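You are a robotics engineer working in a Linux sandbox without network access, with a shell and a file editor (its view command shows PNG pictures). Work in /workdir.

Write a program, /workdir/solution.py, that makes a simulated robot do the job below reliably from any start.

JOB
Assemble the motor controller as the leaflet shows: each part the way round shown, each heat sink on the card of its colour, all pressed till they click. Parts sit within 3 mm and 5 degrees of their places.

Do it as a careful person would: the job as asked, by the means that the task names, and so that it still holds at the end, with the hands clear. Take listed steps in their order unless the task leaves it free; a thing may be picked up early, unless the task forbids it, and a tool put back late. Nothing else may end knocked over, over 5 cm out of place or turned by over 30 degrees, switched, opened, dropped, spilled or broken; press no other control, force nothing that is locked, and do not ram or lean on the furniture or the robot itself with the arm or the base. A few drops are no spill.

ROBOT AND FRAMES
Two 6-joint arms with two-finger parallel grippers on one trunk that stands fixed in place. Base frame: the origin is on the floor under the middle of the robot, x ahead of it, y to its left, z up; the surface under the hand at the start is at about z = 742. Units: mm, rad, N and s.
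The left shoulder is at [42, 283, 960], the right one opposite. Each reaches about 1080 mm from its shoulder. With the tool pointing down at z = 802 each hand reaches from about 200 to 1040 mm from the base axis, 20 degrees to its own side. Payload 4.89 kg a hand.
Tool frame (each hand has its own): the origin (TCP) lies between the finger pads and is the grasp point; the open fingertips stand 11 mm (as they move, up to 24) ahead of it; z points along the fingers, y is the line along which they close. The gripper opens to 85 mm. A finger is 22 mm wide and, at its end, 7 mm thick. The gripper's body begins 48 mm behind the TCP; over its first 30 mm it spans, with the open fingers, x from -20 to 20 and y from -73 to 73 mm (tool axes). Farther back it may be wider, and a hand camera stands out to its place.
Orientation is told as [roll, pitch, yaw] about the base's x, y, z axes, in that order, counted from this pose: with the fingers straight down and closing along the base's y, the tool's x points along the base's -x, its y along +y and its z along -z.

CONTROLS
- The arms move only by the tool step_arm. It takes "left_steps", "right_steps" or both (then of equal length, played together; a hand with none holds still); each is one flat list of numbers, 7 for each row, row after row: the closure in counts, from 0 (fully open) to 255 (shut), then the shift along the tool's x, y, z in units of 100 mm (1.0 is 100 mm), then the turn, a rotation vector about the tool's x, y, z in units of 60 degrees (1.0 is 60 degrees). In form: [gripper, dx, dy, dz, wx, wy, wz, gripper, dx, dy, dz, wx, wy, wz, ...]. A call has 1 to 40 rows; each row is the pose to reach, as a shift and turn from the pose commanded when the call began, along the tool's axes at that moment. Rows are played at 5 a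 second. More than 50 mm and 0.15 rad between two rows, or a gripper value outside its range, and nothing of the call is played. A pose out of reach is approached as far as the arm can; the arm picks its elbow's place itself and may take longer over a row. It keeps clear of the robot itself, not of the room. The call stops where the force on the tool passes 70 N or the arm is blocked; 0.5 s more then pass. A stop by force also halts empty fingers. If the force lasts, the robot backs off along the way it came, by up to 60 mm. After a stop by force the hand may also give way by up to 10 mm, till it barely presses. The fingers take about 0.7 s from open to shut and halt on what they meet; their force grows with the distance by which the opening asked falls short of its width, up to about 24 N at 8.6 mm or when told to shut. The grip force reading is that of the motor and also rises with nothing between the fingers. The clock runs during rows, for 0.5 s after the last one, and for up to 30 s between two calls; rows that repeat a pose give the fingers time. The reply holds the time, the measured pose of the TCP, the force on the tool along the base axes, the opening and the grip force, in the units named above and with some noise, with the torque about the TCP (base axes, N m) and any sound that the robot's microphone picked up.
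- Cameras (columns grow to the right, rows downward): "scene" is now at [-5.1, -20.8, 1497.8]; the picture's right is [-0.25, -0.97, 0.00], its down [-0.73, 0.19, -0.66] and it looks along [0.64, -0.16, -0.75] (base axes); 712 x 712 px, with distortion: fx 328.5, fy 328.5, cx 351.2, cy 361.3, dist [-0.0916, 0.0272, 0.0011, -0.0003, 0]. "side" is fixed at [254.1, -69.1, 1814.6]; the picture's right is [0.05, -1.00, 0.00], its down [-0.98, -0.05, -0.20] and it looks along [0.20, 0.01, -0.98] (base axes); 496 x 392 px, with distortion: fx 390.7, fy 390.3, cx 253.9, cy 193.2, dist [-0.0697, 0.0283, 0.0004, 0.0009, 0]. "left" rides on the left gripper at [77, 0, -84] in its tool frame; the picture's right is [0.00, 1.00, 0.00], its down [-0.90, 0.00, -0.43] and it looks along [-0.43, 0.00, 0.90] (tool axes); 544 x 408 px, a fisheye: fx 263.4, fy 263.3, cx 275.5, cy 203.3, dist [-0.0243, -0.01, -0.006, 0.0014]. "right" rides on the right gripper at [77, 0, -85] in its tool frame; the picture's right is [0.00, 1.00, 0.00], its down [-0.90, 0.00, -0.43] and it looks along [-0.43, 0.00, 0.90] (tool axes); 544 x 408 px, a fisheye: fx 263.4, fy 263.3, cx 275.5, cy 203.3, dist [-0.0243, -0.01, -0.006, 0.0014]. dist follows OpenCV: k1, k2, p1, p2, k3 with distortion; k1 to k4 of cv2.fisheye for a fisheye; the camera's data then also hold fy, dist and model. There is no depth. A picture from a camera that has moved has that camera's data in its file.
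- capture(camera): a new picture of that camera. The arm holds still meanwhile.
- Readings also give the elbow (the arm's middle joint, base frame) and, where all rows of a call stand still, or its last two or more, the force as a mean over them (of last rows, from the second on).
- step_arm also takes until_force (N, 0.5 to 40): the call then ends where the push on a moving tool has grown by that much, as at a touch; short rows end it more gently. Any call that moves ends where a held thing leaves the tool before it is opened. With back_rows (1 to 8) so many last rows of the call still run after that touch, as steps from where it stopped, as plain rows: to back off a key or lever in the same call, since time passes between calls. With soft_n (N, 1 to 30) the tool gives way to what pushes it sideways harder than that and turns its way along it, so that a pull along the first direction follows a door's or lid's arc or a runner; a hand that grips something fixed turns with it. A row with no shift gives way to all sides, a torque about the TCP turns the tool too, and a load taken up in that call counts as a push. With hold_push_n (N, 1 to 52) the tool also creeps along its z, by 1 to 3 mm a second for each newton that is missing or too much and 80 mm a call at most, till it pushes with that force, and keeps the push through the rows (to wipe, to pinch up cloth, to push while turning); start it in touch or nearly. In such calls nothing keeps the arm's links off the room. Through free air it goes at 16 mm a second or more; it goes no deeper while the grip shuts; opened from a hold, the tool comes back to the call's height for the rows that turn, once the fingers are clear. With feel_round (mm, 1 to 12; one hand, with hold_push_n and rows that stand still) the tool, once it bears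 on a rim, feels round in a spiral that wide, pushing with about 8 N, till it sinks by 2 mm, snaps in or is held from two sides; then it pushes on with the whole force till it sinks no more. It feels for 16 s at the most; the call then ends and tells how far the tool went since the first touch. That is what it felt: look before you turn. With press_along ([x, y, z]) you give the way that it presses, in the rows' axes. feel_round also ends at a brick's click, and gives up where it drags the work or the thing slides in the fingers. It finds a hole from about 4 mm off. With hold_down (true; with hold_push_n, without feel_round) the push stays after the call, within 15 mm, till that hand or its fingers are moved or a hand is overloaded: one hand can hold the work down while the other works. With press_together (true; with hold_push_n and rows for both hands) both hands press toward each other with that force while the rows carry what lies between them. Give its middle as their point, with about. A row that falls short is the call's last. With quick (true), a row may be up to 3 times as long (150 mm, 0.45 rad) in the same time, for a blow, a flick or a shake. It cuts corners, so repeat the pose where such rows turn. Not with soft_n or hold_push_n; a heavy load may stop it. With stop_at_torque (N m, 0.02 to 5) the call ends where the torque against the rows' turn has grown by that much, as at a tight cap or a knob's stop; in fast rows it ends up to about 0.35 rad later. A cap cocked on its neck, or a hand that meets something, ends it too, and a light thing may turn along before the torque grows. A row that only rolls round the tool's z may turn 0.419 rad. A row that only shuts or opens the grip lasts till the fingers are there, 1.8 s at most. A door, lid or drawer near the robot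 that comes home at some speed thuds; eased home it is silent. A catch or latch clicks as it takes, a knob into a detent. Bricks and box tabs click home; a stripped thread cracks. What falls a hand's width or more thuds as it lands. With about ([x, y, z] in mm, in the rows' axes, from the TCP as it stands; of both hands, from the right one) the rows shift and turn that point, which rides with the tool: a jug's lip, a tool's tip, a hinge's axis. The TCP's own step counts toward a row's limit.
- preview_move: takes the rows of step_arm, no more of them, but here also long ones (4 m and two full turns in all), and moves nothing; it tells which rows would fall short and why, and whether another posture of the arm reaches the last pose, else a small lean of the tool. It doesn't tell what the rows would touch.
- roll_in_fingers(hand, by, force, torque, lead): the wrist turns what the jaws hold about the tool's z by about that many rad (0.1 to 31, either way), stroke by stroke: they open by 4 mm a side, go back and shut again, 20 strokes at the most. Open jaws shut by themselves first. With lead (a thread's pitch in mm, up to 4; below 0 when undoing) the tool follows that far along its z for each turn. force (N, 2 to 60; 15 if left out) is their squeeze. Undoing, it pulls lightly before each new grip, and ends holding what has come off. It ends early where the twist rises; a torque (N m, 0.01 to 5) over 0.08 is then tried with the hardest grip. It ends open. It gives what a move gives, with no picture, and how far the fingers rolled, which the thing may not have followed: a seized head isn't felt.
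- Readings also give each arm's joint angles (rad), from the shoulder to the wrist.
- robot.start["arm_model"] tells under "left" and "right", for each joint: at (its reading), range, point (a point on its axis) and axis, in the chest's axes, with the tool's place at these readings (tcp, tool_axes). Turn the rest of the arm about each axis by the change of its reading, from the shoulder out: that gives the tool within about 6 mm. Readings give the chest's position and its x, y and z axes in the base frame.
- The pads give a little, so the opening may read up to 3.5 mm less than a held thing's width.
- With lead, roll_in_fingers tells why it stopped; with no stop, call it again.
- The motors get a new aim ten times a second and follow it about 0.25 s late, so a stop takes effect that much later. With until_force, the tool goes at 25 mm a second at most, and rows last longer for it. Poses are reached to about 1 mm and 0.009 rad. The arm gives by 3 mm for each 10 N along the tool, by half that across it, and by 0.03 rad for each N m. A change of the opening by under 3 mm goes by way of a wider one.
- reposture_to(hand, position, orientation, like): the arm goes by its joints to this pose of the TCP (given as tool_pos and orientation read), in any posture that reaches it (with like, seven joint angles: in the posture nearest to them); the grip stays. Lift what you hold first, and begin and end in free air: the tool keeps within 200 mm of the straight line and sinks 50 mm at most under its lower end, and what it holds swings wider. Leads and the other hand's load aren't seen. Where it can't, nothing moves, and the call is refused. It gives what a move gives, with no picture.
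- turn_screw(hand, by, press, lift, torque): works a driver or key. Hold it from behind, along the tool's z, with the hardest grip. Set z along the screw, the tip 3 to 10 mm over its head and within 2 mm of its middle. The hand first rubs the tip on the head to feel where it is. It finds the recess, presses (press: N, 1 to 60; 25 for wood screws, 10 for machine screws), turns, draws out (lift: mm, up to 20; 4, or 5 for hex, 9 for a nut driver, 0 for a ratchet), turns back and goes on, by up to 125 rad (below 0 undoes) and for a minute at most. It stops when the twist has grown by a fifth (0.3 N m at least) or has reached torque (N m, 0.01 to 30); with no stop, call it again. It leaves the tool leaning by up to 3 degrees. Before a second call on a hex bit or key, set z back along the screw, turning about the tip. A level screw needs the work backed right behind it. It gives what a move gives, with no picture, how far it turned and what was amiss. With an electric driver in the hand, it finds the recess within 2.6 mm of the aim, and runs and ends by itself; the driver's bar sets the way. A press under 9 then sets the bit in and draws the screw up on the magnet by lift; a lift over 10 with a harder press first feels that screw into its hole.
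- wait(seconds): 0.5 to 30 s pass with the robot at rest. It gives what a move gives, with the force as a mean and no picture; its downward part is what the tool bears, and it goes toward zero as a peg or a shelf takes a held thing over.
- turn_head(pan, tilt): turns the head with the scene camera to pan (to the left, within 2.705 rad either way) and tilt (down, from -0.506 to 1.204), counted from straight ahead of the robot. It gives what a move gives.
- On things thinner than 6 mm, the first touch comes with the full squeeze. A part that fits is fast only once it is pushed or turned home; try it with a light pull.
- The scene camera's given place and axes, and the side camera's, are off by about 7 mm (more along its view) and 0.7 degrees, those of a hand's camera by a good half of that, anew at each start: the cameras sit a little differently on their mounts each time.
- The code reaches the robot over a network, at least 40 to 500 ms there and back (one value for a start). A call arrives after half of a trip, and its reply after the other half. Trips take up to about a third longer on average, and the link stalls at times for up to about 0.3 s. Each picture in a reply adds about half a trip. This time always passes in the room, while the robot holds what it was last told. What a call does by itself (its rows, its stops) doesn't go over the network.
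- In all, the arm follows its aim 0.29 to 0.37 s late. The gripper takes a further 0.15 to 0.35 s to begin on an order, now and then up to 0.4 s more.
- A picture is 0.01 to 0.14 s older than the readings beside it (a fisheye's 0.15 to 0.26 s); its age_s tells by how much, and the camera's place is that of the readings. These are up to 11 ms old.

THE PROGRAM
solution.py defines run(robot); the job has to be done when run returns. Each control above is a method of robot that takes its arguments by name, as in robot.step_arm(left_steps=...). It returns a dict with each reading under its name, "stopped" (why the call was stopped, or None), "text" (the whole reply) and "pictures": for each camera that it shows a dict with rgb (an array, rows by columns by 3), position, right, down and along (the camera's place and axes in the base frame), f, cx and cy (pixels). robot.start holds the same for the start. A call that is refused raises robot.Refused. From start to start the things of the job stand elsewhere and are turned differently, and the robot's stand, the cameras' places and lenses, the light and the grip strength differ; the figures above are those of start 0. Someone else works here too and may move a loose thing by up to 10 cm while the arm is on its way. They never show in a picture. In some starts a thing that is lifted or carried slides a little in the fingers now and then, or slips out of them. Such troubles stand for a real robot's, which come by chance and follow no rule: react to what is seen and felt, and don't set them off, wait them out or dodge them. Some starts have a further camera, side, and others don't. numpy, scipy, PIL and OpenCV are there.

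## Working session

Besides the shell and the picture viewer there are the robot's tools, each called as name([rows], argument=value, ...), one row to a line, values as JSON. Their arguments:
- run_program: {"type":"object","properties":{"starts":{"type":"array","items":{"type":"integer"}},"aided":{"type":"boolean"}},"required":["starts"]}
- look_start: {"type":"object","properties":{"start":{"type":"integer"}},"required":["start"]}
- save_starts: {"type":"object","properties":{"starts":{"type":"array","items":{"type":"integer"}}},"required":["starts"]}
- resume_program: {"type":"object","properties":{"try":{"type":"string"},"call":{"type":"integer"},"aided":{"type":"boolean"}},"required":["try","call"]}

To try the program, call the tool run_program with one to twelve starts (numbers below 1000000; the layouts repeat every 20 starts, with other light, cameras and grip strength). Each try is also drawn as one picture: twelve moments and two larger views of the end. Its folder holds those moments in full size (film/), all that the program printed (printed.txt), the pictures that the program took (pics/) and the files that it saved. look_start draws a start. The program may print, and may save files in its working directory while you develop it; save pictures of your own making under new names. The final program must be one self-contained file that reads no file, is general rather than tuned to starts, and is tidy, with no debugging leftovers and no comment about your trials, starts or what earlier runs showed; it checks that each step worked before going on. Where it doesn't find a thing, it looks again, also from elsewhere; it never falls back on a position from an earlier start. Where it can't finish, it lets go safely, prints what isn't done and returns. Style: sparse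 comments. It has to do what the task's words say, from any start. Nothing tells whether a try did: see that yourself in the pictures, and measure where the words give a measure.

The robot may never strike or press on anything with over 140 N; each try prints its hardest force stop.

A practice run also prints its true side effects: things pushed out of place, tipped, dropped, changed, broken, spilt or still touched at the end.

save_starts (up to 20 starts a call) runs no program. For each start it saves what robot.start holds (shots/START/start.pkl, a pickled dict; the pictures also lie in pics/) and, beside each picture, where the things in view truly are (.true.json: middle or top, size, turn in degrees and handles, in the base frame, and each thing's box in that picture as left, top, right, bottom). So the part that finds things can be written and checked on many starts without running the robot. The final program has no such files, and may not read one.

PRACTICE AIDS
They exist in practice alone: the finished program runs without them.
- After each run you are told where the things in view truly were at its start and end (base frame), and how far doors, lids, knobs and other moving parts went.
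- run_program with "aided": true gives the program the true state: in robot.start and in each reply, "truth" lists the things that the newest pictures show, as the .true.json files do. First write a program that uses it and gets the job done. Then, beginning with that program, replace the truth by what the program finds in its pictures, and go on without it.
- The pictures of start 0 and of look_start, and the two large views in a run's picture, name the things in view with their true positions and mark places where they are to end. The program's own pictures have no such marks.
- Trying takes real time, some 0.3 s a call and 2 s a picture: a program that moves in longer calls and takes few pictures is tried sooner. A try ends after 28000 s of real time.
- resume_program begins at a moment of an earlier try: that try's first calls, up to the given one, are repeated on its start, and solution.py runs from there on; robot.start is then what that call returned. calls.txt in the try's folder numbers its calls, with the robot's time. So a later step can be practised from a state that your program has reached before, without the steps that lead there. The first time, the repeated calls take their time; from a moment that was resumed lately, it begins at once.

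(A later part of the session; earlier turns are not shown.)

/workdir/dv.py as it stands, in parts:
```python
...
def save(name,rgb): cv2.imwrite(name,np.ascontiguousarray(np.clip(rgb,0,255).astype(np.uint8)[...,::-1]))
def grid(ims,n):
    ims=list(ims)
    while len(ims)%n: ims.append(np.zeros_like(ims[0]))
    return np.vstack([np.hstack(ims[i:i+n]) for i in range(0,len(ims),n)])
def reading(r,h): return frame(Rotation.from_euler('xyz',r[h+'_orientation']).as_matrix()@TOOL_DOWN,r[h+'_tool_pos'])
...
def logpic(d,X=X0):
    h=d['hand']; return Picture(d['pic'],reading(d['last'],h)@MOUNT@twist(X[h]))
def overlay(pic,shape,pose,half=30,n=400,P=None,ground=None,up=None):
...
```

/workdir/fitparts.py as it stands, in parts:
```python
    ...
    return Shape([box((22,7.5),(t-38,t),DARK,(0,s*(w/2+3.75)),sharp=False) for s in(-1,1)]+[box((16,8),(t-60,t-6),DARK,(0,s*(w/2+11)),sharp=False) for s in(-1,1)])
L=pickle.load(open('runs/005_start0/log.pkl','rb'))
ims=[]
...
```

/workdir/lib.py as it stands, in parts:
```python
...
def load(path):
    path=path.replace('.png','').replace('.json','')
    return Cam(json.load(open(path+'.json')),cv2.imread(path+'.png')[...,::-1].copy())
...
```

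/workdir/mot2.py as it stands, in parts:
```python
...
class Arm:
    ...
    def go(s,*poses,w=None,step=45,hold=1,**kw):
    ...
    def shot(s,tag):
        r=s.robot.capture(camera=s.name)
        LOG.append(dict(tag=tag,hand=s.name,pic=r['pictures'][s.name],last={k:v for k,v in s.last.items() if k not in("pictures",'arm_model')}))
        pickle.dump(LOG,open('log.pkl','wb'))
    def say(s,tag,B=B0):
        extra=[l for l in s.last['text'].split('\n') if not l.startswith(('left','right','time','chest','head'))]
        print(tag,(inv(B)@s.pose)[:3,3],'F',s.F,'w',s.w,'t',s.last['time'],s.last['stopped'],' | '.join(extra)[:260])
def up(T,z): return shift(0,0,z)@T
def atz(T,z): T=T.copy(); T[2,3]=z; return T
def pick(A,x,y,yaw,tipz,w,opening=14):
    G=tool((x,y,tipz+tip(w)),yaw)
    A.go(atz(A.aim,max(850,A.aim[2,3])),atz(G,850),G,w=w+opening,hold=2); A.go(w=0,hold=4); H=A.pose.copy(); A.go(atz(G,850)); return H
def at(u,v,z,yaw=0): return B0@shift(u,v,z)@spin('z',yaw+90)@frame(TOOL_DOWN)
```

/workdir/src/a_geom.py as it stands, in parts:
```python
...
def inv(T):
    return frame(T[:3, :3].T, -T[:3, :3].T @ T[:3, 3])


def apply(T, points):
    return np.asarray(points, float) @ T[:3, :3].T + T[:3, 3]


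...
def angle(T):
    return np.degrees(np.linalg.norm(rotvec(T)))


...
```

run_program(starts=[0], aided=true)

```text
start 0: the program ran to its end; ended at 90 s after 40 calls; force stops 1, the hardest at 70 N; side effects: none; picture: runs/007_start0/film.png
truly, at the start (base frame, mm): red driver card middle [466.0, 174.0, 750.0], turned 159.0 degrees; red heat sink middle [421.0, -173.0, 750.0], turned -33.0 degrees; purple driver card middle [744.0, 144.0, 750.0], turned -69.0 degrees; purple heat sink middle [641.0, 131.0, 750.0], turned 22.0 degrees; blue driver card middle [377.0, -42.0, 750.0], turned -62.0 degrees; blue heat sink middle [745.0, -42.0, 750.0], turned 82.0 degrees; green terminal block middle [445.0, -81.0, 752.0], turned 51.0 degrees; green terminal block middle [666.0, -59.0, 752.0], turned -160.0 degrees; green terminal block middle [710.0, -100.0, 752.0], turned 30.0 degrees; orange terminal block middle [558.0, -371.0, 752.0], turned 103.0 degrees; black relay middle [727.0, -447.0, 756.0], turned -72.0 degrees; black relay middle [447.0, -243.0, 756.0], turned -28.0 degrees; black relay middle [684.0, -222.0, 756.0], turned -63.0 degrees; red blade fuse middle [720.0, -167.0, 744.0], turned 115.0 degrees; yellow blade fuse middle [582.0, 105.0, 744.0], turned 123.0 degrees; processor module middle [475.0, 100.0, 749.0], turned -152.0 degrees
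truly, at the end (base frame, mm): red driver card middle [466.0, 174.0, 750.0], turned 159.0 degrees; red heat sink middle [421.0, -173.0, 750.0], turned -33.0 degrees; purple driver card middle [744.0, 144.0, 750.0], turned -69.0 degrees; purple heat sink middle [641.0, 131.0, 750.0], turned 22.0 degrees; blue driver card middle [377.0, -42.0, 750.0], turned -62.0 degrees; blue heat sink middle [745.0, -42.0, 750.0], turned 82.0 degrees; green terminal block middle [623.0, -60.0, 775.0], turned 90.0 degrees; green terminal block middle [660.0, -62.0, 752.0], turned -161.0 degrees; green terminal block middle [623.0, -156.0, 776.0], turned 90.0 degrees; orange terminal block middle [558.0, -371.0, 752.0], turned 103.0 degrees; black relay middle [727.0, -447.0, 756.0], turned -72.0 degrees; black relay middle [447.0, -243.0, 756.0], turned -28.0 degrees; black relay middle [684.0, -222.0, 756.0], turned -63.0 degrees; red blade fuse middle [720.0, -167.0, 744.0], turned 115.0 degrees; yellow blade fuse middle [582.0, 105.0, 744.0], turned 123.0 degrees; processor module middle [475.0, 100.0, 749.0], turned -152.0 degrees
3  58.62  32.7 ] F [-6.  -7.  28.9] w 22.0 t 20.1 None heard: pop
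pull [-90.13  58.62  32.7 ] F [-3.8 -6.6 20.2] w 22.0 t 22.0 None 
above 45.0 [-41.73  59.59  56.7 ] F [-0.5  0.1 -0.1] w 0.0 t 36.7 None stops so far: 1, the hardest at 70 N
touch [-41.73  59.49  41.1 ] F [ 1.1 -1.   0.2] w 0.0 t 38.6 None stops so far: 1, the hardest at 70 N
feel [-39.64  63.59  32.9 ] F [-0.2  5.   7.8] w 0.0 t 56.5 None the right tool went since the first touch: [4.4, -2.2, 0.0] | stops so far: 1, the hardest at 70 N
pull [-37.54  62.9   34.4 ] F [-0.6 -0.5 -0.6] w 0.0 t 58.4 None stops so far: 1, the hardest at 70 N
above 31.9 [10.37 56.36 42.9 ] F [-0.8 -0.6 -0.1] w 21.9 t 72.5 None stops so far: 1, the hardest at 70 N
touch [10.27 56.26 40.9 ] F [0.5 0.7 1.2] w 21.9 t 74.2 stopped in row 1 (right hand): the force on the tool changed by as much as was asked; the commanded pose now lies on the row's line, as far along as the tool got stops so far: 1, the hardest at 70 N | stopped in row 1 (right hand): the force on the tool changed by as much as was asked; the commanded pose now lies on the row's line, as far along as the tool got
feel [ 5.87 60.06 33.  ] F [ 0.4 -0.5  1.7] w 21.9 t 84.7 stopped in row 3 (right hand): it sank and bears again, or is held from two sides; the commanded pose is now the measured one the right tool went since the first touch: [3.7, 4.4, -7.8] | heard: snap | stops so far: 1, the hardest at 70 N | stopped in row 3 (right hand): it sank and bears again, or is held from two sides; the commanded pose is now the measured one
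pull [ 6.07 60.36 36.8 ] F [-0.7  0.  -0.3] w 21.9 t 86.7 None heard: pop | stops so far: 1, the hardest at 70 N
time: 89.8
left_tool_pos: [568.7, 218.6, 1067.2]
left_orientation: [0.0, 0.0, 0.0]
left_wrist_force: [0.9, 0.2, -0.2]
left_torque: [0.05, 0.02, 0.04]
left_width: 85.1
left_grip_force: 0.1
left_joint angles: [0.129, 0.106, 0.0, 1.653, 1.759, 1.571, 0.129]
left_elbow: [102.6, 409.0, 1382.1]
right_tool_pos: [625.9, -155.9, 840.1]
right_orientation: [-0.003, -0.002, -0.005]
right_wrist_force: [0.6, -0.2, 0.0]
right_torque: [0.01, -0.01, -0.01]
right_width: 32.1
right_grip_force: 0.1
right_joint angles: [0.222, 0.51, 0.0, 1.751, 2.26, 1.574, 0.227]
right_elbow: [258.7, -367.4, 1330.1]
right joints allow a turn about the tool's z of: [2.793, -3.142]
chest position: [0.1, -0.0, 960.0]
chest axes: [[1.0, 0.0, -0.0001], [0.0, 1.0, 0.0], [0.0001, 0.0, 1.0]]
head pan, tilt: [-0.251, 0.848]
stops so far: 1, the hardest at 70 N
```

```bash
cd /workdir && cut -c1-220 runs/007_start0/printed.txt | head -14; cat runs/007_start0/calls.txt | tr '\n' ';'; cat > t1.py <<'E'
from dv import *
L=pickle.load(open(sys.argv[1]+'/log.pkl','rb'))
ims=[]
for d in L:
    p=logpic(d); T=reading(d['last'],d['hand'])
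    im=overlay(p,None,None,half=40,n=400,P=apply(T,(0,0,22)),up=-p.pose[:3,1]); cv2.putText(im,d['tag'],(5,20),0,.7,(255,0,0),2); ims.append(im)
save('v/a.png',grid(ims,int(sys.argv[2]) if len(sys.argv)>2 else 3))
E
python3 t1.py runs/007_start0
```

```text
above 33.8 [-91.23  58.12  47.2 ] F [0.3 0.3 1.7] w 22.0 t 9.9 None 
touch [-90.93  58.42  41.8 ] F [-0.1 -0.6  0.1] w 22.0 t 11.8 stopped in row 1 (right hand): the force on the tool changed by as much as was asked; the commanded pose now lies on the row's line, as far along as the tool 
push 6 [-90.63  58.12  38.9 ] F [-0.1 -0.7 -1.1] w 22.0 t 13.4 None 
push 10 [-90.13  57.82  35.1 ] F [-4.  -4.6  9.9] w 22.0 t 15.1 None heard: snap
push 15 [-90.13  57.92  35.  ] F [-3.5 -4.4 13.6] w 22.0 t 16.8 None 
push 20 [-90.23  57.82  35.  ] F [-5.8 -5.1 18.6] w 22.0 t 18.5 None 
push 30 [-90.23  58.62  32.7 ] F [-6.  -7.  28.9] w 22.0 t 20.1 None heard: pop
pull [-90.13  58.62  32.7 ] F [-3.8 -6.6 20.2] w 22.0 t 22.0 None 
above 45.0 [-41.73  59.59  56.7 ] F [-0.5  0.1 -0.1] w 0.0 t 36.7 None stops so far: 1, the hardest at 70 N
touch [-41.73  59.49  41.1 ] F [ 1.1 -1.   0.2] w 0.0 t 38.6 None stops so far: 1, the hardest at 70 N
feel [-39.64  63.59  32.9 ] F [-0.2  5.   7.8] w 0.0 t 56.5 None the right tool went since the first touch: [4.4, -2.2, 0.0] | stops so far: 1, the hardest at 70 N
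pull [-37.54  62.9   34.4 ] F [-0.6 -0.5 -0.6] w 0.0 t 58.4 None stops so far: 1, the hardest at 70 N
above 31.9 [10.37 56.36 42.9 ] F [-0.8 -0.6 -0.1] w 21.9 t 72.5 None stops so far: 1, the hardest at 70 N
touch [10.27 56.26 40.9 ] F [0.5 0.7 1.2] w 21.9 t 74.2 stopped in row 1 (right hand): the force on the tool changed by as much as was asked; the commanded pose now lies on the row's line, as far along as the tool got st
1 3.8 s step_arm;2 5.8 s step_arm;3 7.5 s step_arm;4 9.9 s step_arm;5 10.2 s capture;6 11.8 s step_arm;7 13.4 s step_arm;8 15.1 s step_arm;9 16.8 s step_arm;10 18.5 s step_arm;11 20.1 s step_arm;12 20.4 s capture;13 22.0 s step_arm;14 24.3 s step_arm;15 25.6 s step_arm;16 25.9 s capture;17 30.3 s step_arm;18 31.9 s step_arm;19 33.4 s step_arm;20 36.7 s step_arm;21 37.0 s capture;22 38.6 s step_arm;23 56.5 s step_arm;24 56.8 s capture;25 58.4 s step_arm;26 60.5 s step_arm;27 61.8 s step_arm;28 62.0 s capture;29 65.6 s step_arm;30 67.9 s step_arm;31 69.4 s step_arm;32 72.5 s step_arm;33 72.8 s capture;34 74.2 s step_arm;35 84.7 s step_arm;36 85.0 s capture;37 86.7 s step_arm;38 88.5 s step_arm;39 89.8 s step_arm;40 90.1 s capture;
```

View /workdir/v/a.png

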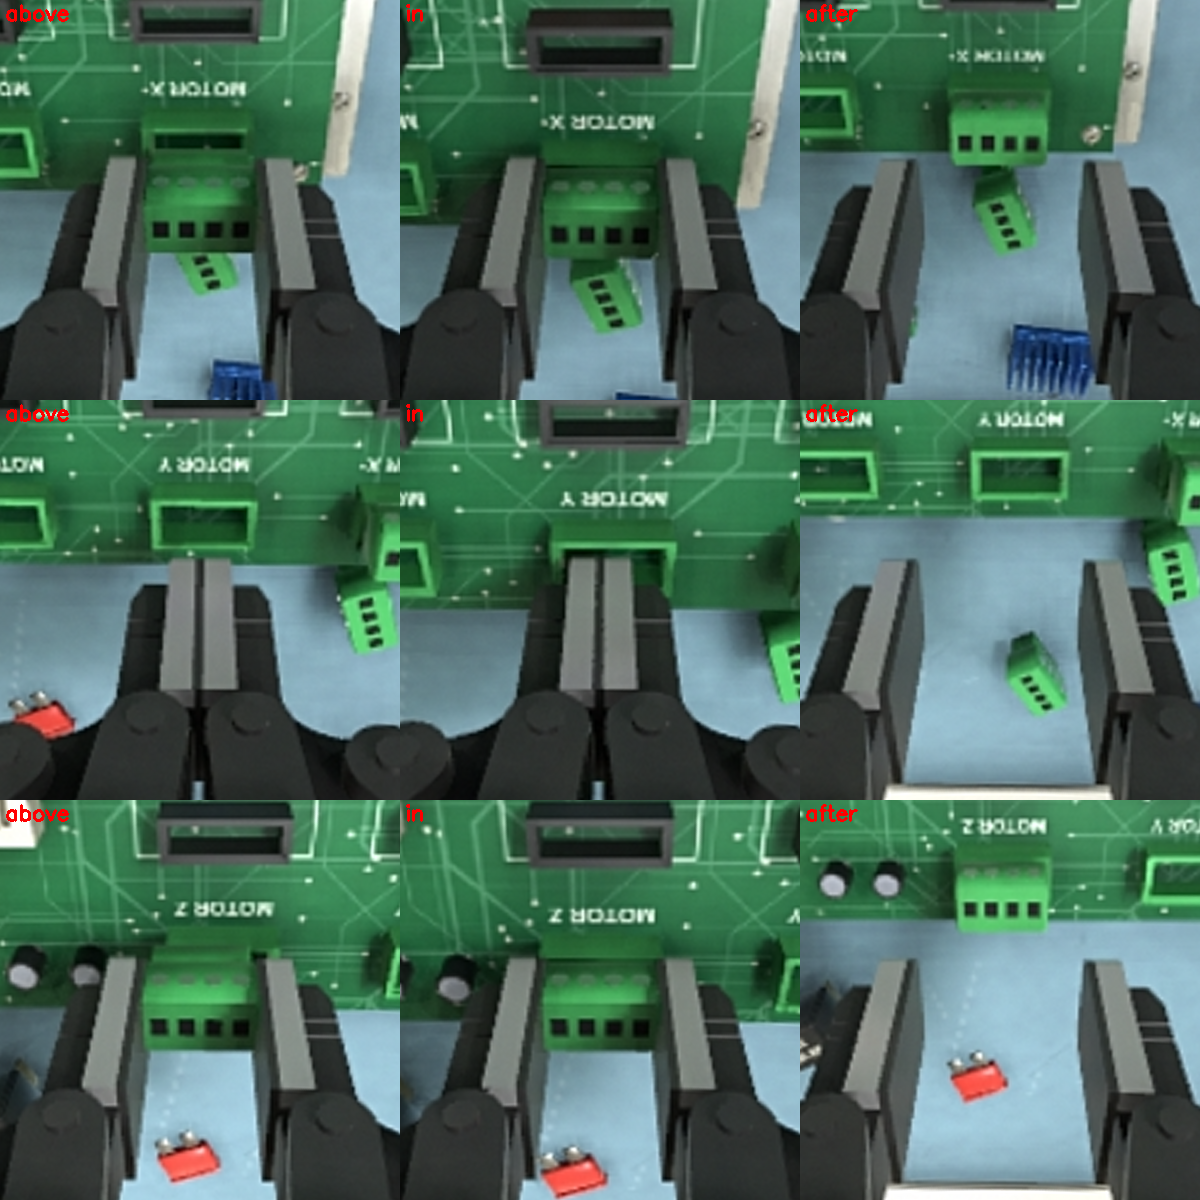

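```bash
cd /workdir && cat >> mot2.py <<'E'
def exact(A,T):
    for i in range(2):
        e=A.pose@inv(T)
        if np.linalg.norm(A.pose[:2,3]-T[:2,3])<.6 and angle(e)<.4: break
        A.go(A.aim@inv(A.pose)@T,hold=2)
E
cat > exp.py <<'E'
def run(robot):
    A=Arm(robot,'right')
    jobs=[('card',377,-42,28,748,34,(6,12),0,0),('sink',421,-173,57,750,30,(6,13),0,11),('relay',447,-243,62,756,22,(54,20),0,1),
      ('cpu',475,100,28,748,18,(-88,-49),90,0),('display',635.5,26.2,148,748,28,(-34,-49),0,0),('knob',393.5,-225.7,0,750,18,(12,-50),0,7)]
    for nm,x,y,yaw,tz,w,(u,v),byaw,seat in jobs:
        H=pick(A,x,y,yaw,tz,w,10); h=H[2,3]-742
        T=at(u,v,h+seat+14,byaw)
        A.go(at(u,v,h+50,byaw),T,hold=2); exact(A,T); A.say(nm+' above %.1f'%h); A.shot(nm+' above')
        A.go(at(u,v,h+seat-3,byaw),until_force=4,hold=0); A.say('touch')
        A.go(hold=3,hold_push_n=25,feel_round=3); A.say('feel'); print({k:v for k,v in A.last.items() if not k.startswith(('left','right','te','ch','tr'))})
        A.shot('in')
        A.go(w=w+5,hold=3); A.say('open'); A.go(up(A.aim,30)); A.say('up'); A.shot('after')
E
cat src/a_geom.py mot2.py exp.py > solution.py
```

```text
(no output)
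```

run_program(starts=[0], aided=true)

```text
start 0: the program ran to its end; ended at 173 s after 75 calls; force stops 0; side effects: none; picture: runs/008_start0/film.png
truly, at the start (base frame, mm): red driver card middle [466.0, 174.0, 750.0], turned 159.0 degrees; red heat sink middle [421.0, -173.0, 750.0], turned -33.0 degrees; purple driver card middle [744.0, 144.0, 750.0], turned -69.0 degrees; purple heat sink middle [641.0, 131.0, 750.0], turned 22.0 degrees; blue driver card middle [377.0, -42.0, 750.0], turned -62.0 degrees; blue heat sink middle [745.0, -42.0, 750.0], turned 82.0 degrees; green terminal block middle [445.0, -81.0, 752.0], turned 51.0 degrees; green terminal block middle [666.0, -59.0, 752.0], turned -160.0 degrees; green terminal block middle [710.0, -100.0, 752.0], turned 30.0 degrees; orange terminal block middle [558.0, -371.0, 752.0], turned 103.0 degrees; black relay middle [727.0, -447.0, 756.0], turned -72.0 degrees; black relay middle [447.0, -243.0, 756.0], turned -28.0 degrees; black relay middle [684.0, -222.0, 756.0], turned -63.0 degrees; red blade fuse middle [720.0, -167.0, 744.0], turned 115.0 degrees; yellow blade fuse middle [582.0, 105.0, 744.0], turned 123.0 degrees; processor module middle [475.0, 100.0, 749.0], turned -152.0 degrees
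truly, at the end (base frame, mm): red driver card middle [466.0, 174.0, 750.0], turned 159.0 degrees; red heat sink middle [577.0, -155.0, 784.0], turned -90.0 degrees; purple driver card middle [744.0, 144.0, 750.0], turned -69.0 degrees; purple heat sink middle [641.0, 131.0, 750.0], turned 22.0 degrees; blue driver card middle [577.0, -156.0, 772.0], turned -90.0 degrees; blue heat sink middle [745.0, -42.0, 750.0], turned 82.0 degrees; green terminal block middle [445.0, -81.0, 752.0], turned 51.0 degrees; green terminal block middle [666.0, -59.0, 752.0], turned -160.0 degrees; green terminal block middle [710.0, -100.0, 752.0], turned 30.0 degrees; orange terminal block middle [558.0, -371.0, 752.0], turned 103.0 degrees; black relay middle [727.0, -447.0, 756.0], turned -72.0 degrees; black relay middle [361.0, -293.0, 753.0], turned -174.0 degrees; black relay middle [684.0, -222.0, 756.0], turned -63.0 degrees; red blade fuse middle [720.0, -167.0, 744.0], turned 115.0 degrees; yellow blade fuse middle [582.0, 105.0, 744.0], turned 123.0 degrees; processor module middle [510.0, -54.0, 771.0], turned -89.0 degrees
w 1 (right hand): the force on the tool changed by as much as was asked; the commanded pose now lies on the row's line, as far along as the tool got
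feel [-34.28 -51.4   28.3 ] F [-0.3  0.6  0.8] w 27.8 t 147.3 stopped in row 3 (right hand): it sank and bears again, or is held from two sides; the commanded pose is now the measured one the right tool went since the first touch: [-2.4, 0.1, -8.9] | heard: snap | stopped in row 3 (right hand): it sank and bears again, or is held from two sides; the commanded pose is now the measured one
{'stopped': 'stopped in row 3 (right hand): it sank and bears again, or is held from two sides; the commanded pose is now the measured one', 'time': 147.3, 'the right tool went since the first touch': [-2.4, 0.1, -8.9], 'head pan, tilt': [-0.251, 0.848], 'heard': 'snap', 'stopped in row 3 (right hand)': 'it sank and bears again, or is held from two sides; the commanded pose is now the measured one', 'pictures': {}}
open [-34.28 -51.4   28.3 ] F [0.  0.7 0.4] w 32.7 t 149.6 None 
up [-34.18 -51.5   58.2 ] F [-1.  -0.2 -0.4] w 32.7 t 150.9 None 
knob above 32.0 [ 11.92 -50.23  52.3 ] F [ 0.2 -1.2 -0.7] w 18.0 t 161.4 None 
touch [ 12.12 -49.63  48.6 ] F [ 1.5 -0.8  0.4] w 18.0 t 163.2 stopped in row 1 (right hand): the force on the tool changed by as much as was asked; the commanded pose now lies on the row's line, as far along as the tool got stopped in row 1 (right hand): the force on the tool changed by as much as was asked; the commanded pose now lies on the row's line, as far along as the tool got
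feel [ 12.02 -49.13  24.3 ] F [ 0.2 -0.9  0.6] w 17.5 t 168.8 stopped in row 3 (right hand): it sank and bears again, or is held from two sides; the commanded pose is now the measured one the right tool went since the first touch: [0.3, 0.2, -15.4] | heard: snap | stopped in row 3 (right hand): it sank and bears again, or is held from two sides; the commanded pose is now the measured one
{'stopped': 'stopped in row 3 (right hand): it sank and bears again, or is held from two sides; the commanded pose is now the measured one', 'time': 168.8, 'the right tool went since the first touch': [0.3, 0.2, -15.4], 'head pan, tilt': [-0.251, 0.848], 'heard': 'snap', 'stopped in row 3 (right hand)': 'it sank and bears again, or is held from two sides; the commanded pose is now the measured one', 'pictures': {}}
open [ 12.02 -49.13  24.3 ] F [ 0.   0.1 -0.5] w 22.3 t 171.1 None 
up [ 12.02 -49.13  54.9 ] F [-0.3  0.6  0.2] w 22.3 t 172.4 None
```

```bash
cd /workdir; cut -c1-250 runs/008_start0/printed.txt | sed 's/the commanded pose.*got//; s/stopped in row . (right hand)://g' | head -24; python3 t1.py runs/008_start0 6
```

```text
card above 29.9 [ 5.63 12.06 43.7 ] F [ 0.4  0.2 -0.5] w 34.0 t 13.2 None 
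touch [ 5.63 11.36 37.9 ] F [ 0.2 -1.  -0.7] w 34.0 t 15.1  the force on the tool changed by as much as was asked;  stopped in row 1 (right hand)
feel [ 6.33 11.06 29.3 ] F [ 0.5 -1.   1.4] w 34.0 t 24.3  it sank and bears again, or is held from two sides; the commanded pose is now the measured one the right tool went since the first touch: [-0.3, -0.8, -7.3] | he
{'stopped': ' it sank and bears again, or is held from two sides; the commanded pose is now the measured one', 'time': 24.3, 'the right tool went since the first touch': [-0.3, -0.8, -7.3], 'head pan, tilt': [-0.251, 0.8
open [ 6.33 11.06 29.3 ] F [0.1 0.  0.5] w 38.9 t 26.5 None 
up [ 6.33 11.16 59.5 ] F [ 0.8  0.4 -0.4] w 38.9 t 27.8 None 
sink above 31.3 [ 6.53 13.06 56.8 ] F [-0.6 -0.2 -0.4] w 29.9 t 41.4 None 
touch [ 6.53 12.86 46.3 ] F [ 0.2 -0.5  0.9] w 29.9 t 43.4  the force on the tool changed by as much as was asked;  stopped in row 1 (right hand)
feel [ 5.33 11.06 39.3 ] F [-1.   0.5  1.7] w 29.9 t 49.2  it sank and bears again, or is held from two sides; the commanded pose is now the measured one the right tool went since the first touch: [-2.0, 1.1, -6.8] | sto
{'stopped': ' it sank and bears again, or is held from two sides; the commanded pose is now the measured one', 'time': 49.2, 'the right tool went since the first touch': [-2.0, 1.1, -6.8], 'head pan, tilt': [-0.251, 0.84
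open [ 5.33 11.06 39.4 ] F [-0.4  0.  -0.1] w 34.5 t 51.5 None 
up [ 5.93 11.96 68.5 ] F [-0.8 -0.5 -0.1] w 35.2 t 52.8 None 
relay above 37.1 [54.32 20.53 52.3 ] F [ 0.1  0.9 -0.3] w 0.0 t 66.3 None 
touch [53.92 19.73 34.7 ] F [-1.2 -1.1 -0.5] w 0.0 t 68.5 None 
feel [54.22 20.83 33.  ] F [-2.6  4.4  8.2] w 0.0 t 86.0 None the right tool went since the first touch: [0.9, -0.3, 0.0]
{'stopped': None, 'time': 86.0, 'the right tool went since the first touch': [0.9, -0.3, 0.0], 'head pan, tilt': [-0.251, 0.848], 'pictures': {}}
open [54.62 21.03 33.  ] F [-0.6  0.5 -1. ] w 26.8 t 88.9 None 
up [55.62 20.43 60.  ] F [-0.5  0.2 -0.1] w 26.8 t 90.2 None 
cpu above 26.9 [-87.58 -49.47  40.9 ] F [0.4 0.5 0.7] w 17.8 t 103.7 None 
touch [-86.58 -50.07  35.3 ] F [-0.4 -0.5 -0.1] w 17.8 t 105.5  the force on the tool changed by as much as was asked;  stopped in row 1 (right h
feel [-87.97 -55.37  32.9 ] F [-1.5 -0.3  2.7] w 17.8 t 123.1  it sank and bears again, or is held from two sides; the commanded pose is now the measured one the right tool went since the first touch: [-5.5, 1.4, -2.1] |
{'stopped': ' it sank and bears again, or is held from two sides; the commanded pose is now the measured one', 'time': 123.1, 'the right tool went since the first touch': [-5.5, 1.4, -2.1], 'head pan, tilt': [-0.251, 0.8
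open [-87.97 -55.37  32.9 ] F [ 0.1  0.2 -0.5] w 22.8 t 125.8 None 
up [-87.77 -55.67  62.4 ] F [ 0.3 -0.1 -0.1] w 22.8 t 127.1 None 
```

View /workdir/v/a.png

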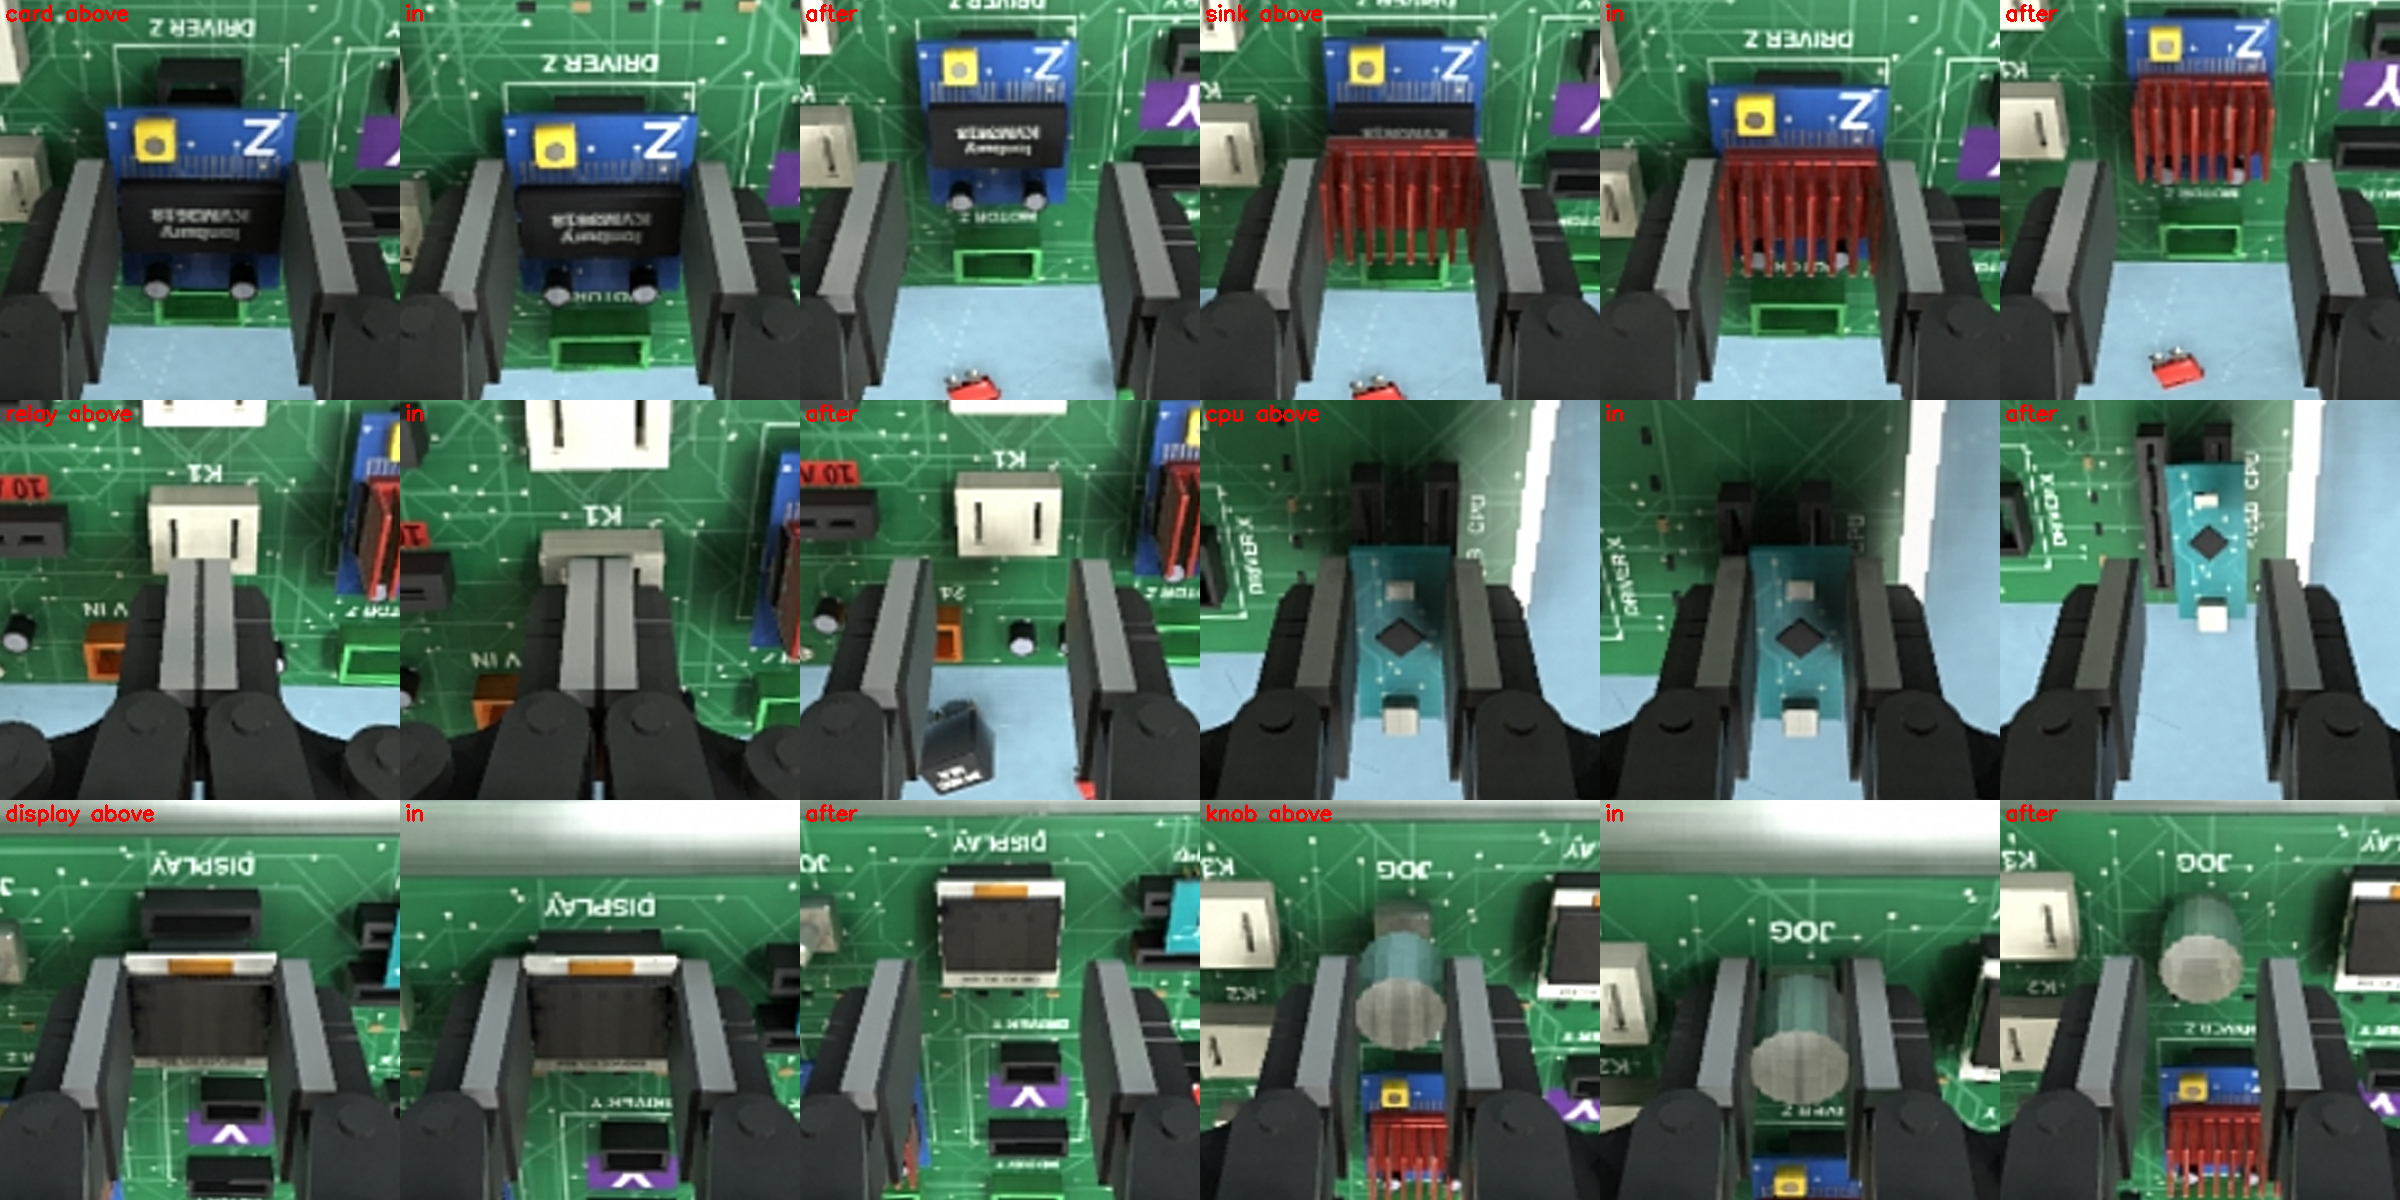

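```bash
cd /workdir && sed -n '9,10p;21,22p' runs/008_start0/printed.txt | cut -c180-520; sed -n '25,27p' runs/008_start0/printed.txt | cut -c1-100; cat runs/008_start0/calls.txt | sed -n 24,36p | tr '\n' ';'; ls runs/008_start0/film
```

```text
 one the right tool went since the first touch: [-2.0, 1.1, -6.8] | stopped in row 3 (right hand): it sank and bears again, or is held from two sides; the commanded pose is now the measured one
ce the first touch': [-2.0, 1.1, -6.8], 'head pan, tilt': [-0.251, 0.848], 'stopped in row 3 (right hand)': 'it sank and bears again, or is held from two sides; the commanded pose is now the measured one', 'pictures': {}}
ured one the right tool went since the first touch: [-5.5, 1.4, -2.1] | stopped in row 3 (right hand): it sank and bears again, or is held from two sides; the commanded pose is now the measured one
nce the first touch': [-5.5, 1.4, -2.1], 'head pan, tilt': [-0.251, 0.848], 'stopped in row 3 (right hand)': 'it sank and bears again, or is held from two sides; the commanded pose is now the measured one', 'pictures': {}}
display above 28.3 [-33.88 -48.9   41.7 ] F [0.7 0.1 0.6] w 27.8 t 139.8 None 
touch [-33.98 -48.9   37.4 ] F [1.  0.  0.9] w 27.8 t 141.8 stopped in row 1 (right hand): the force
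feel [-34.28 -51.4   28.3 ] F [-0.3  0.6  0.8] w 27.8 t 147.3 stopped in row 3 (right hand): it sank
24 51.5 s step_arm;25 52.8 s step_arm;26 53.1 s capture;27 56.7 s step_arm;28 58.8 s step_arm;29 60.3 s step_arm;30 63.3 s step_arm;31 64.8 s step_arm;32 66.3 s step_arm;33 66.8 s capture;34 68.5 s step_arm;35 86.0 s step_arm;36 86.3 s capture;00_0s.png
01_12s.png
02_32s.png
03_38s.png
04_49s.png
05_63s.png
06_86s.png
07_101s.png
08_131s.png
09_140s.png
10_156s.png
11_173s.png
```

View /workdir/runs/008_start0/film.png

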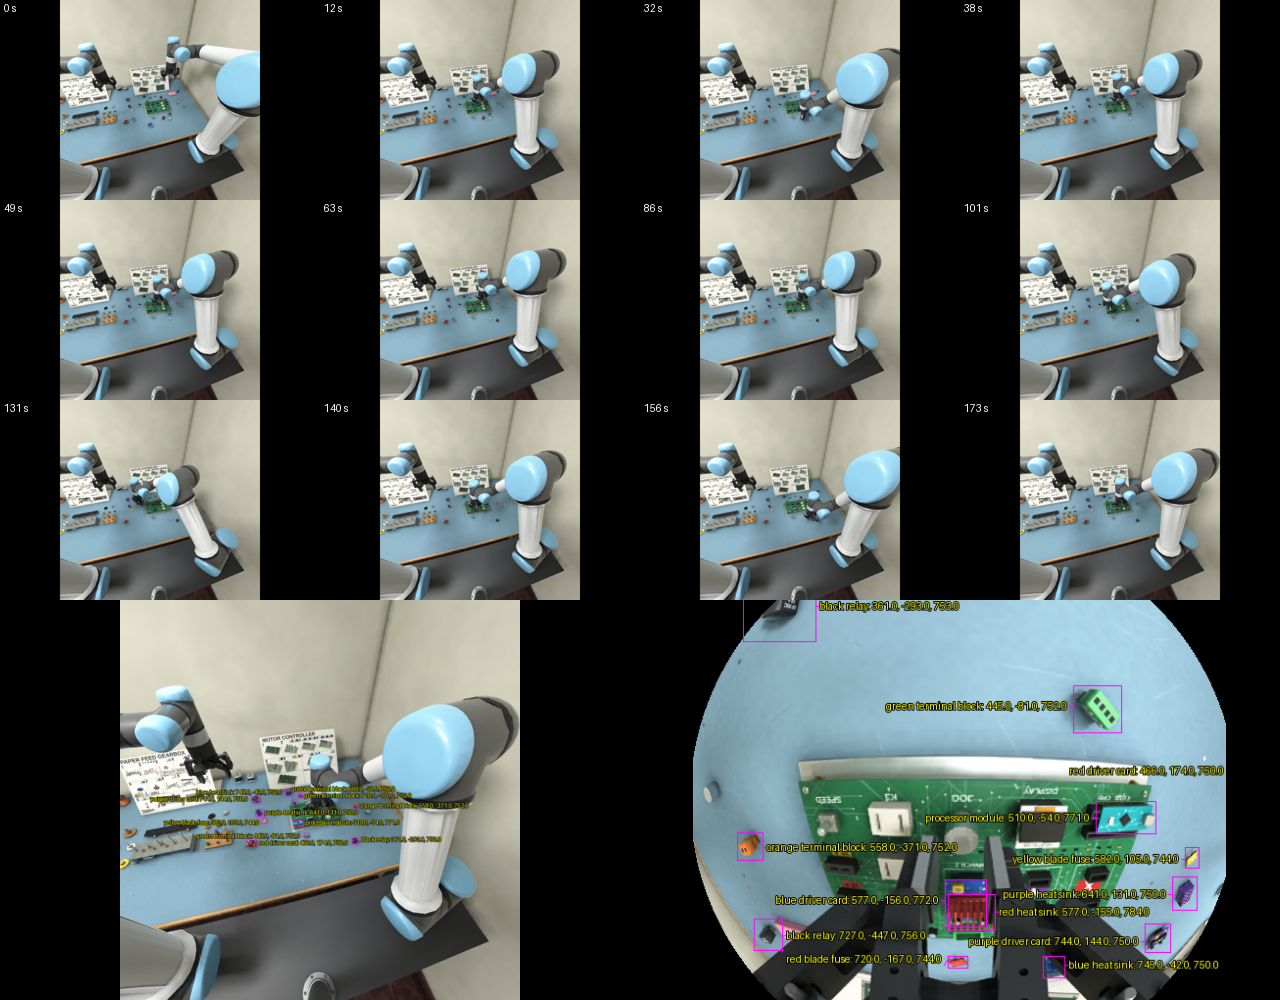

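```bash
cd /workdir && cat > exp.py <<'E'
def run(robot):
    A=Arm(robot,'right'); A.say('start'); A.shot('open')
    def rel():
        return [(t['centre'],t['yaw'],t['tilt']) for t in A.last.get('truth',[]) if 'relay' in t['name']]
    print(rel())
    A.go(w=0,hold=4); A.say('closed'); print(rel()); A.shot('closed')
    A.go(atz(A.aim,850)); A.say('lifted'); print(rel()); A.shot('lifted')
    A.go(at(54,20,87),at(54,20,52),hold=2); A.say('carried'); print(rel()); A.shot('carried')
E
cat src/a_geom.py mot2.py exp.py > solution.py
```

```text
(no output)
```

resume_program(try="008_start0", call=27, aided=true)

```text
start 0: the program ran to its end; ended at 65 s after 7 calls; force stops 0; side effects: none; picture: runs/009_start0/film.png
truly, at the start (base frame, mm): red driver card middle [466.0, 174.0, 750.0], turned 159.0 degrees; red heat sink middle [421.0, -173.0, 750.0], turned -33.0 degrees; purple driver card middle [744.0, 144.0, 750.0], turned -69.0 degrees; purple heat sink middle [641.0, 131.0, 750.0], turned 22.0 degrees; blue driver card middle [377.0, -42.0, 750.0], turned -62.0 degrees; blue heat sink middle [745.0, -42.0, 750.0], turned 82.0 degrees; green terminal block middle [445.0, -81.0, 752.0], turned 51.0 degrees; green terminal block middle [666.0, -59.0, 752.0], turned -160.0 degrees; green terminal block middle [710.0, -100.0, 752.0], turned 30.0 degrees; orange terminal block middle [558.0, -371.0, 752.0], turned 103.0 degrees; black relay middle [727.0, -447.0, 756.0], turned -72.0 degrees; black relay middle [447.0, -243.0, 756.0], turned -28.0 degrees; black relay middle [684.0, -222.0, 756.0], turned -63.0 degrees; red blade fuse middle [720.0, -167.0, 744.0], turned 115.0 degrees; yellow blade fuse middle [582.0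, 105.0, 744.0], turned 123.0 degrees; processor module middle [475.0, 100.0, 749.0], turned -152.0 degrees
truly, at the end (base frame, mm): red driver card middle [466.0, 174.0, 750.0], turned 159.0 degrees; red heat sink middle [577.0, -155.0, 784.0], turned -90.0 degrees; purple driver card middle [744.0, 144.0, 750.0], turned -69.0 degrees; purple heat sink middle [641.0, 131.0, 750.0], turned 22.0 degrees; blue driver card middle [577.0, -156.0, 772.0], turned -90.0 degrees; blue heat sink middle [745.0, -42.0, 750.0], turned 82.0 degrees; green terminal block middle [445.0, -81.0, 752.0], turned 51.0 degrees; green terminal block middle [666.0, -59.0, 752.0], turned -160.0 degrees; green terminal block middle [710.0, -100.0, 752.0], turned 30.0 degrees; orange terminal block middle [558.0, -371.0, 752.0], turned 103.0 degrees; black relay middle [727.0, -447.0, 756.0], turned -72.0 degrees; black relay middle [361.0, -293.0, 753.0], turned -174.0 degrees; black relay middle [684.0, -222.0, 756.0], turned -63.0 degrees; red blade fuse middle [720.0, -167.0, 744.0], turned 115.0 degrees; yellow blade fuse middle [582.0, 105.0, 744.0], turned 123.0 degrees; processor module middle [475.0, 100.0, 749.0], turned -152.0 degrees
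start [  92.11 -116.42   15.7 ] F [ 0.3 -0.5  0.7] w 32.0 t 56.7 None 
[([727.0, -447.0, 756.0], -72.0, 0), ([361.0, -293.0, 753.0], -174.0, 90), ([684.0, -222.0, 756.0], -63.0, 0)]
closed [  92.11 -116.52   15.8 ] F [0.5 0.2 0.3] w 0.0 t 59.2 None 
[([727.0, -447.0, 756.0], -72.0, 0), ([361.0, -293.0, 753.0], -174.0, 90), ([684.0, -222.0, 756.0], -63.0, 0)]
lifted [  93.01 -117.32   85.8 ] F [ 0.2 -1.4 -0.2] w 0.0 t 61.1 None 
[([727.0, -447.0, 756.0], -72.0, 0), ([361.0, -293.0, 753.0], -174.0, 90), ([684.0, -222.0, 756.0], -63.0, 0)]
carried [56.02 18.63 51.8 ] F [-0.8  0.8  0.2] w 0.0 t 64.6 None 
[([727.0, -447.0, 756.0], -72.0, 0), ([361.0, -293.0, 753.0], -174.0, 90), ([684.0, -222.0, 756.0], -63.0, 0)]
```

```bash
cd /workdir; python3 t1.py runs/009_start0 4
```

```text
(no output)
```

View /workdir/v/a.png

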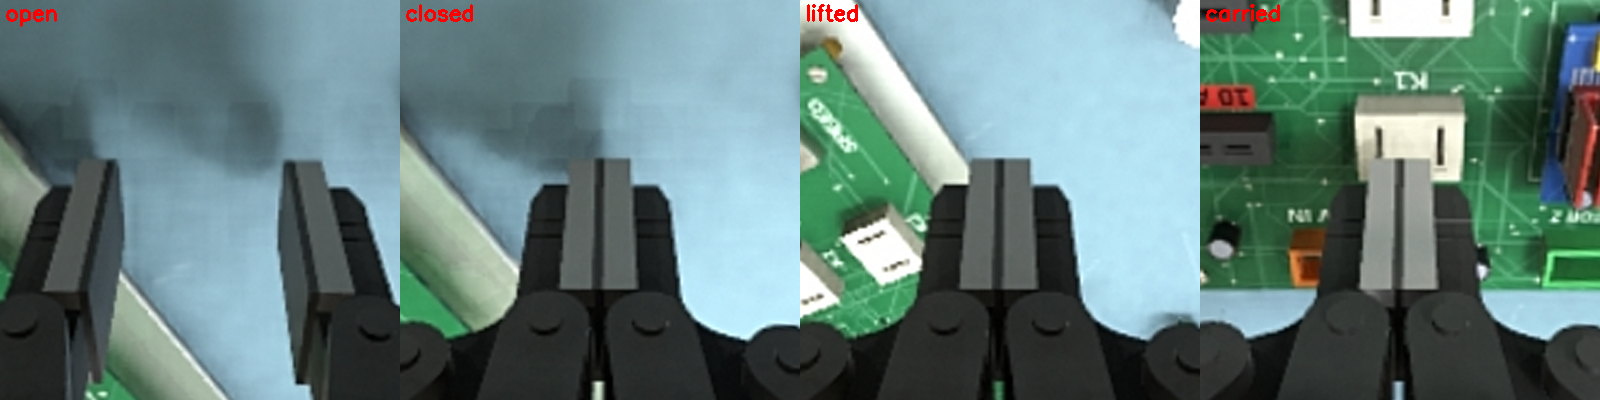

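```bash
cd /workdir && cat > t2.py <<'E'
from dv import *
L=pickle.load(open('runs/004_start0/log.pkl','rb')); print([(d['tag'],d['hand']) for d in L])
L=pickle.load(open('runs/005_start0/log.pkl','rb')); print([(d['tag'],d['hand']) for d in L[:9]])
ds=[d for d in L if d['tag'].startswith('card')]
for d in ds: print(d['tag'],d['hand'],d['last']['right_tool_pos'],d['last']['right_orientation'],d['last']['left_tool_pos'],d['last']['left_orientation'])
save('v/a.png',grid([d['pic']['rgb'] for d in ds],4))
import json
for s in range(20):
    t=json.load(open(f'shots/{s}/pics/000_scene.true.json'))['things']; print(set(a['foot_top_z'][0] for a in t),end='')
E
python3 t2.py
```

```text
[('cal', 'right'), ('cal', 'right'), ('cal', 'right'), ('cal', 'right'), ('cal', 'right'), ('cal', 'right'), ('cal', 'right'), ('cal', 'right'), ('cal', 'right'), ('cal', 'right'), ('board', 'right'), ('board', 'right'), ('board', 'right'), ('board', 'right'), ('board', 'right'), ('board', 'right'), ('grip0', 'right'), ('grip60', 'right'), ('grip120', 'right'), ('grip160', 'right'), ('grip200', 'right'), ('grip230', 'right'), ('grip255', 'right'), ('cal', 'left'), ('cal', 'left'), ('cal', 'left'), ('cal', 'left'), ('cal', 'left')]
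[('green_above', 'right'), ('green_open', 'right'), ('green_held', 'right'), ('green_side', 'left'), ('green_side', 'left'), ('green_side', 'left'), ('green_side', 'left'), ('green_side', 'left'), ('orange_above', 'right')]
card_above right [375.6, -42.0, 859.2] [-0.002, -0.005, 0.485] [500.7, 331.1, 1053.3] [-0.955, 0.002, 0.004]
card_open right [376.8, -41.4, 767.1] [-0.004, -0.004, 0.492] [500.8, 330.9, 1053.3] [-0.955, 0.002, 0.004]
card_held right [376.0, -42.2, 807.7] [-0.003, -0.004, 0.492] [500.8, 330.9, 1053.3] [-0.955, 0.002, 0.004]
card_side left [521.0, -134.0, 1040.7] [0.608, -0.003, -0.003] [500.9, 330.9, 1053.3] [-0.955, 0.002, 0.004]
card_side left [520.3, -132.7, 1038.8] [0.0, 0.613, -1.571] [589.8, -123.8, 1016.1] [-0.958, 0.002, -0.002]
card_side left [520.0, -134.4, 1038.6] [-0.616, 0.057, -3.049] [589.8, -123.8, 1016.1] [-0.958, 0.002, -0.002]
card_side left [519.7, -141.7, 1028.2] [1.218, 0.002, 0.002] [589.9, -123.7, 1016.1] [-0.958, 0.002, -0.002]
card_side left [520.2, -142.0, 1027.6] [0.011, 1.223, -1.56] [589.8, -123.7, 1016.1] [-0.958, 0.002, -0.002]
{741.0, 742.0}{741.0, 742.0}{741.0, 742.0}{741.0, 742.0}{741.0, 742.0}{741.0, 742.0}{741.0, 742.0}{741.0, 742.0}{741.0, 742.0}{741.0, 742.0}{741.0, 742.0}{741.0, 742.0}{741.0, 742.0}{740.0, 741.0, 742.0}{741.0, 742.0}{741.0, 742.0}{741.0, 742.0}{741.0, 742.0}{741.0, 742.0}{741.0, 742.0}
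```

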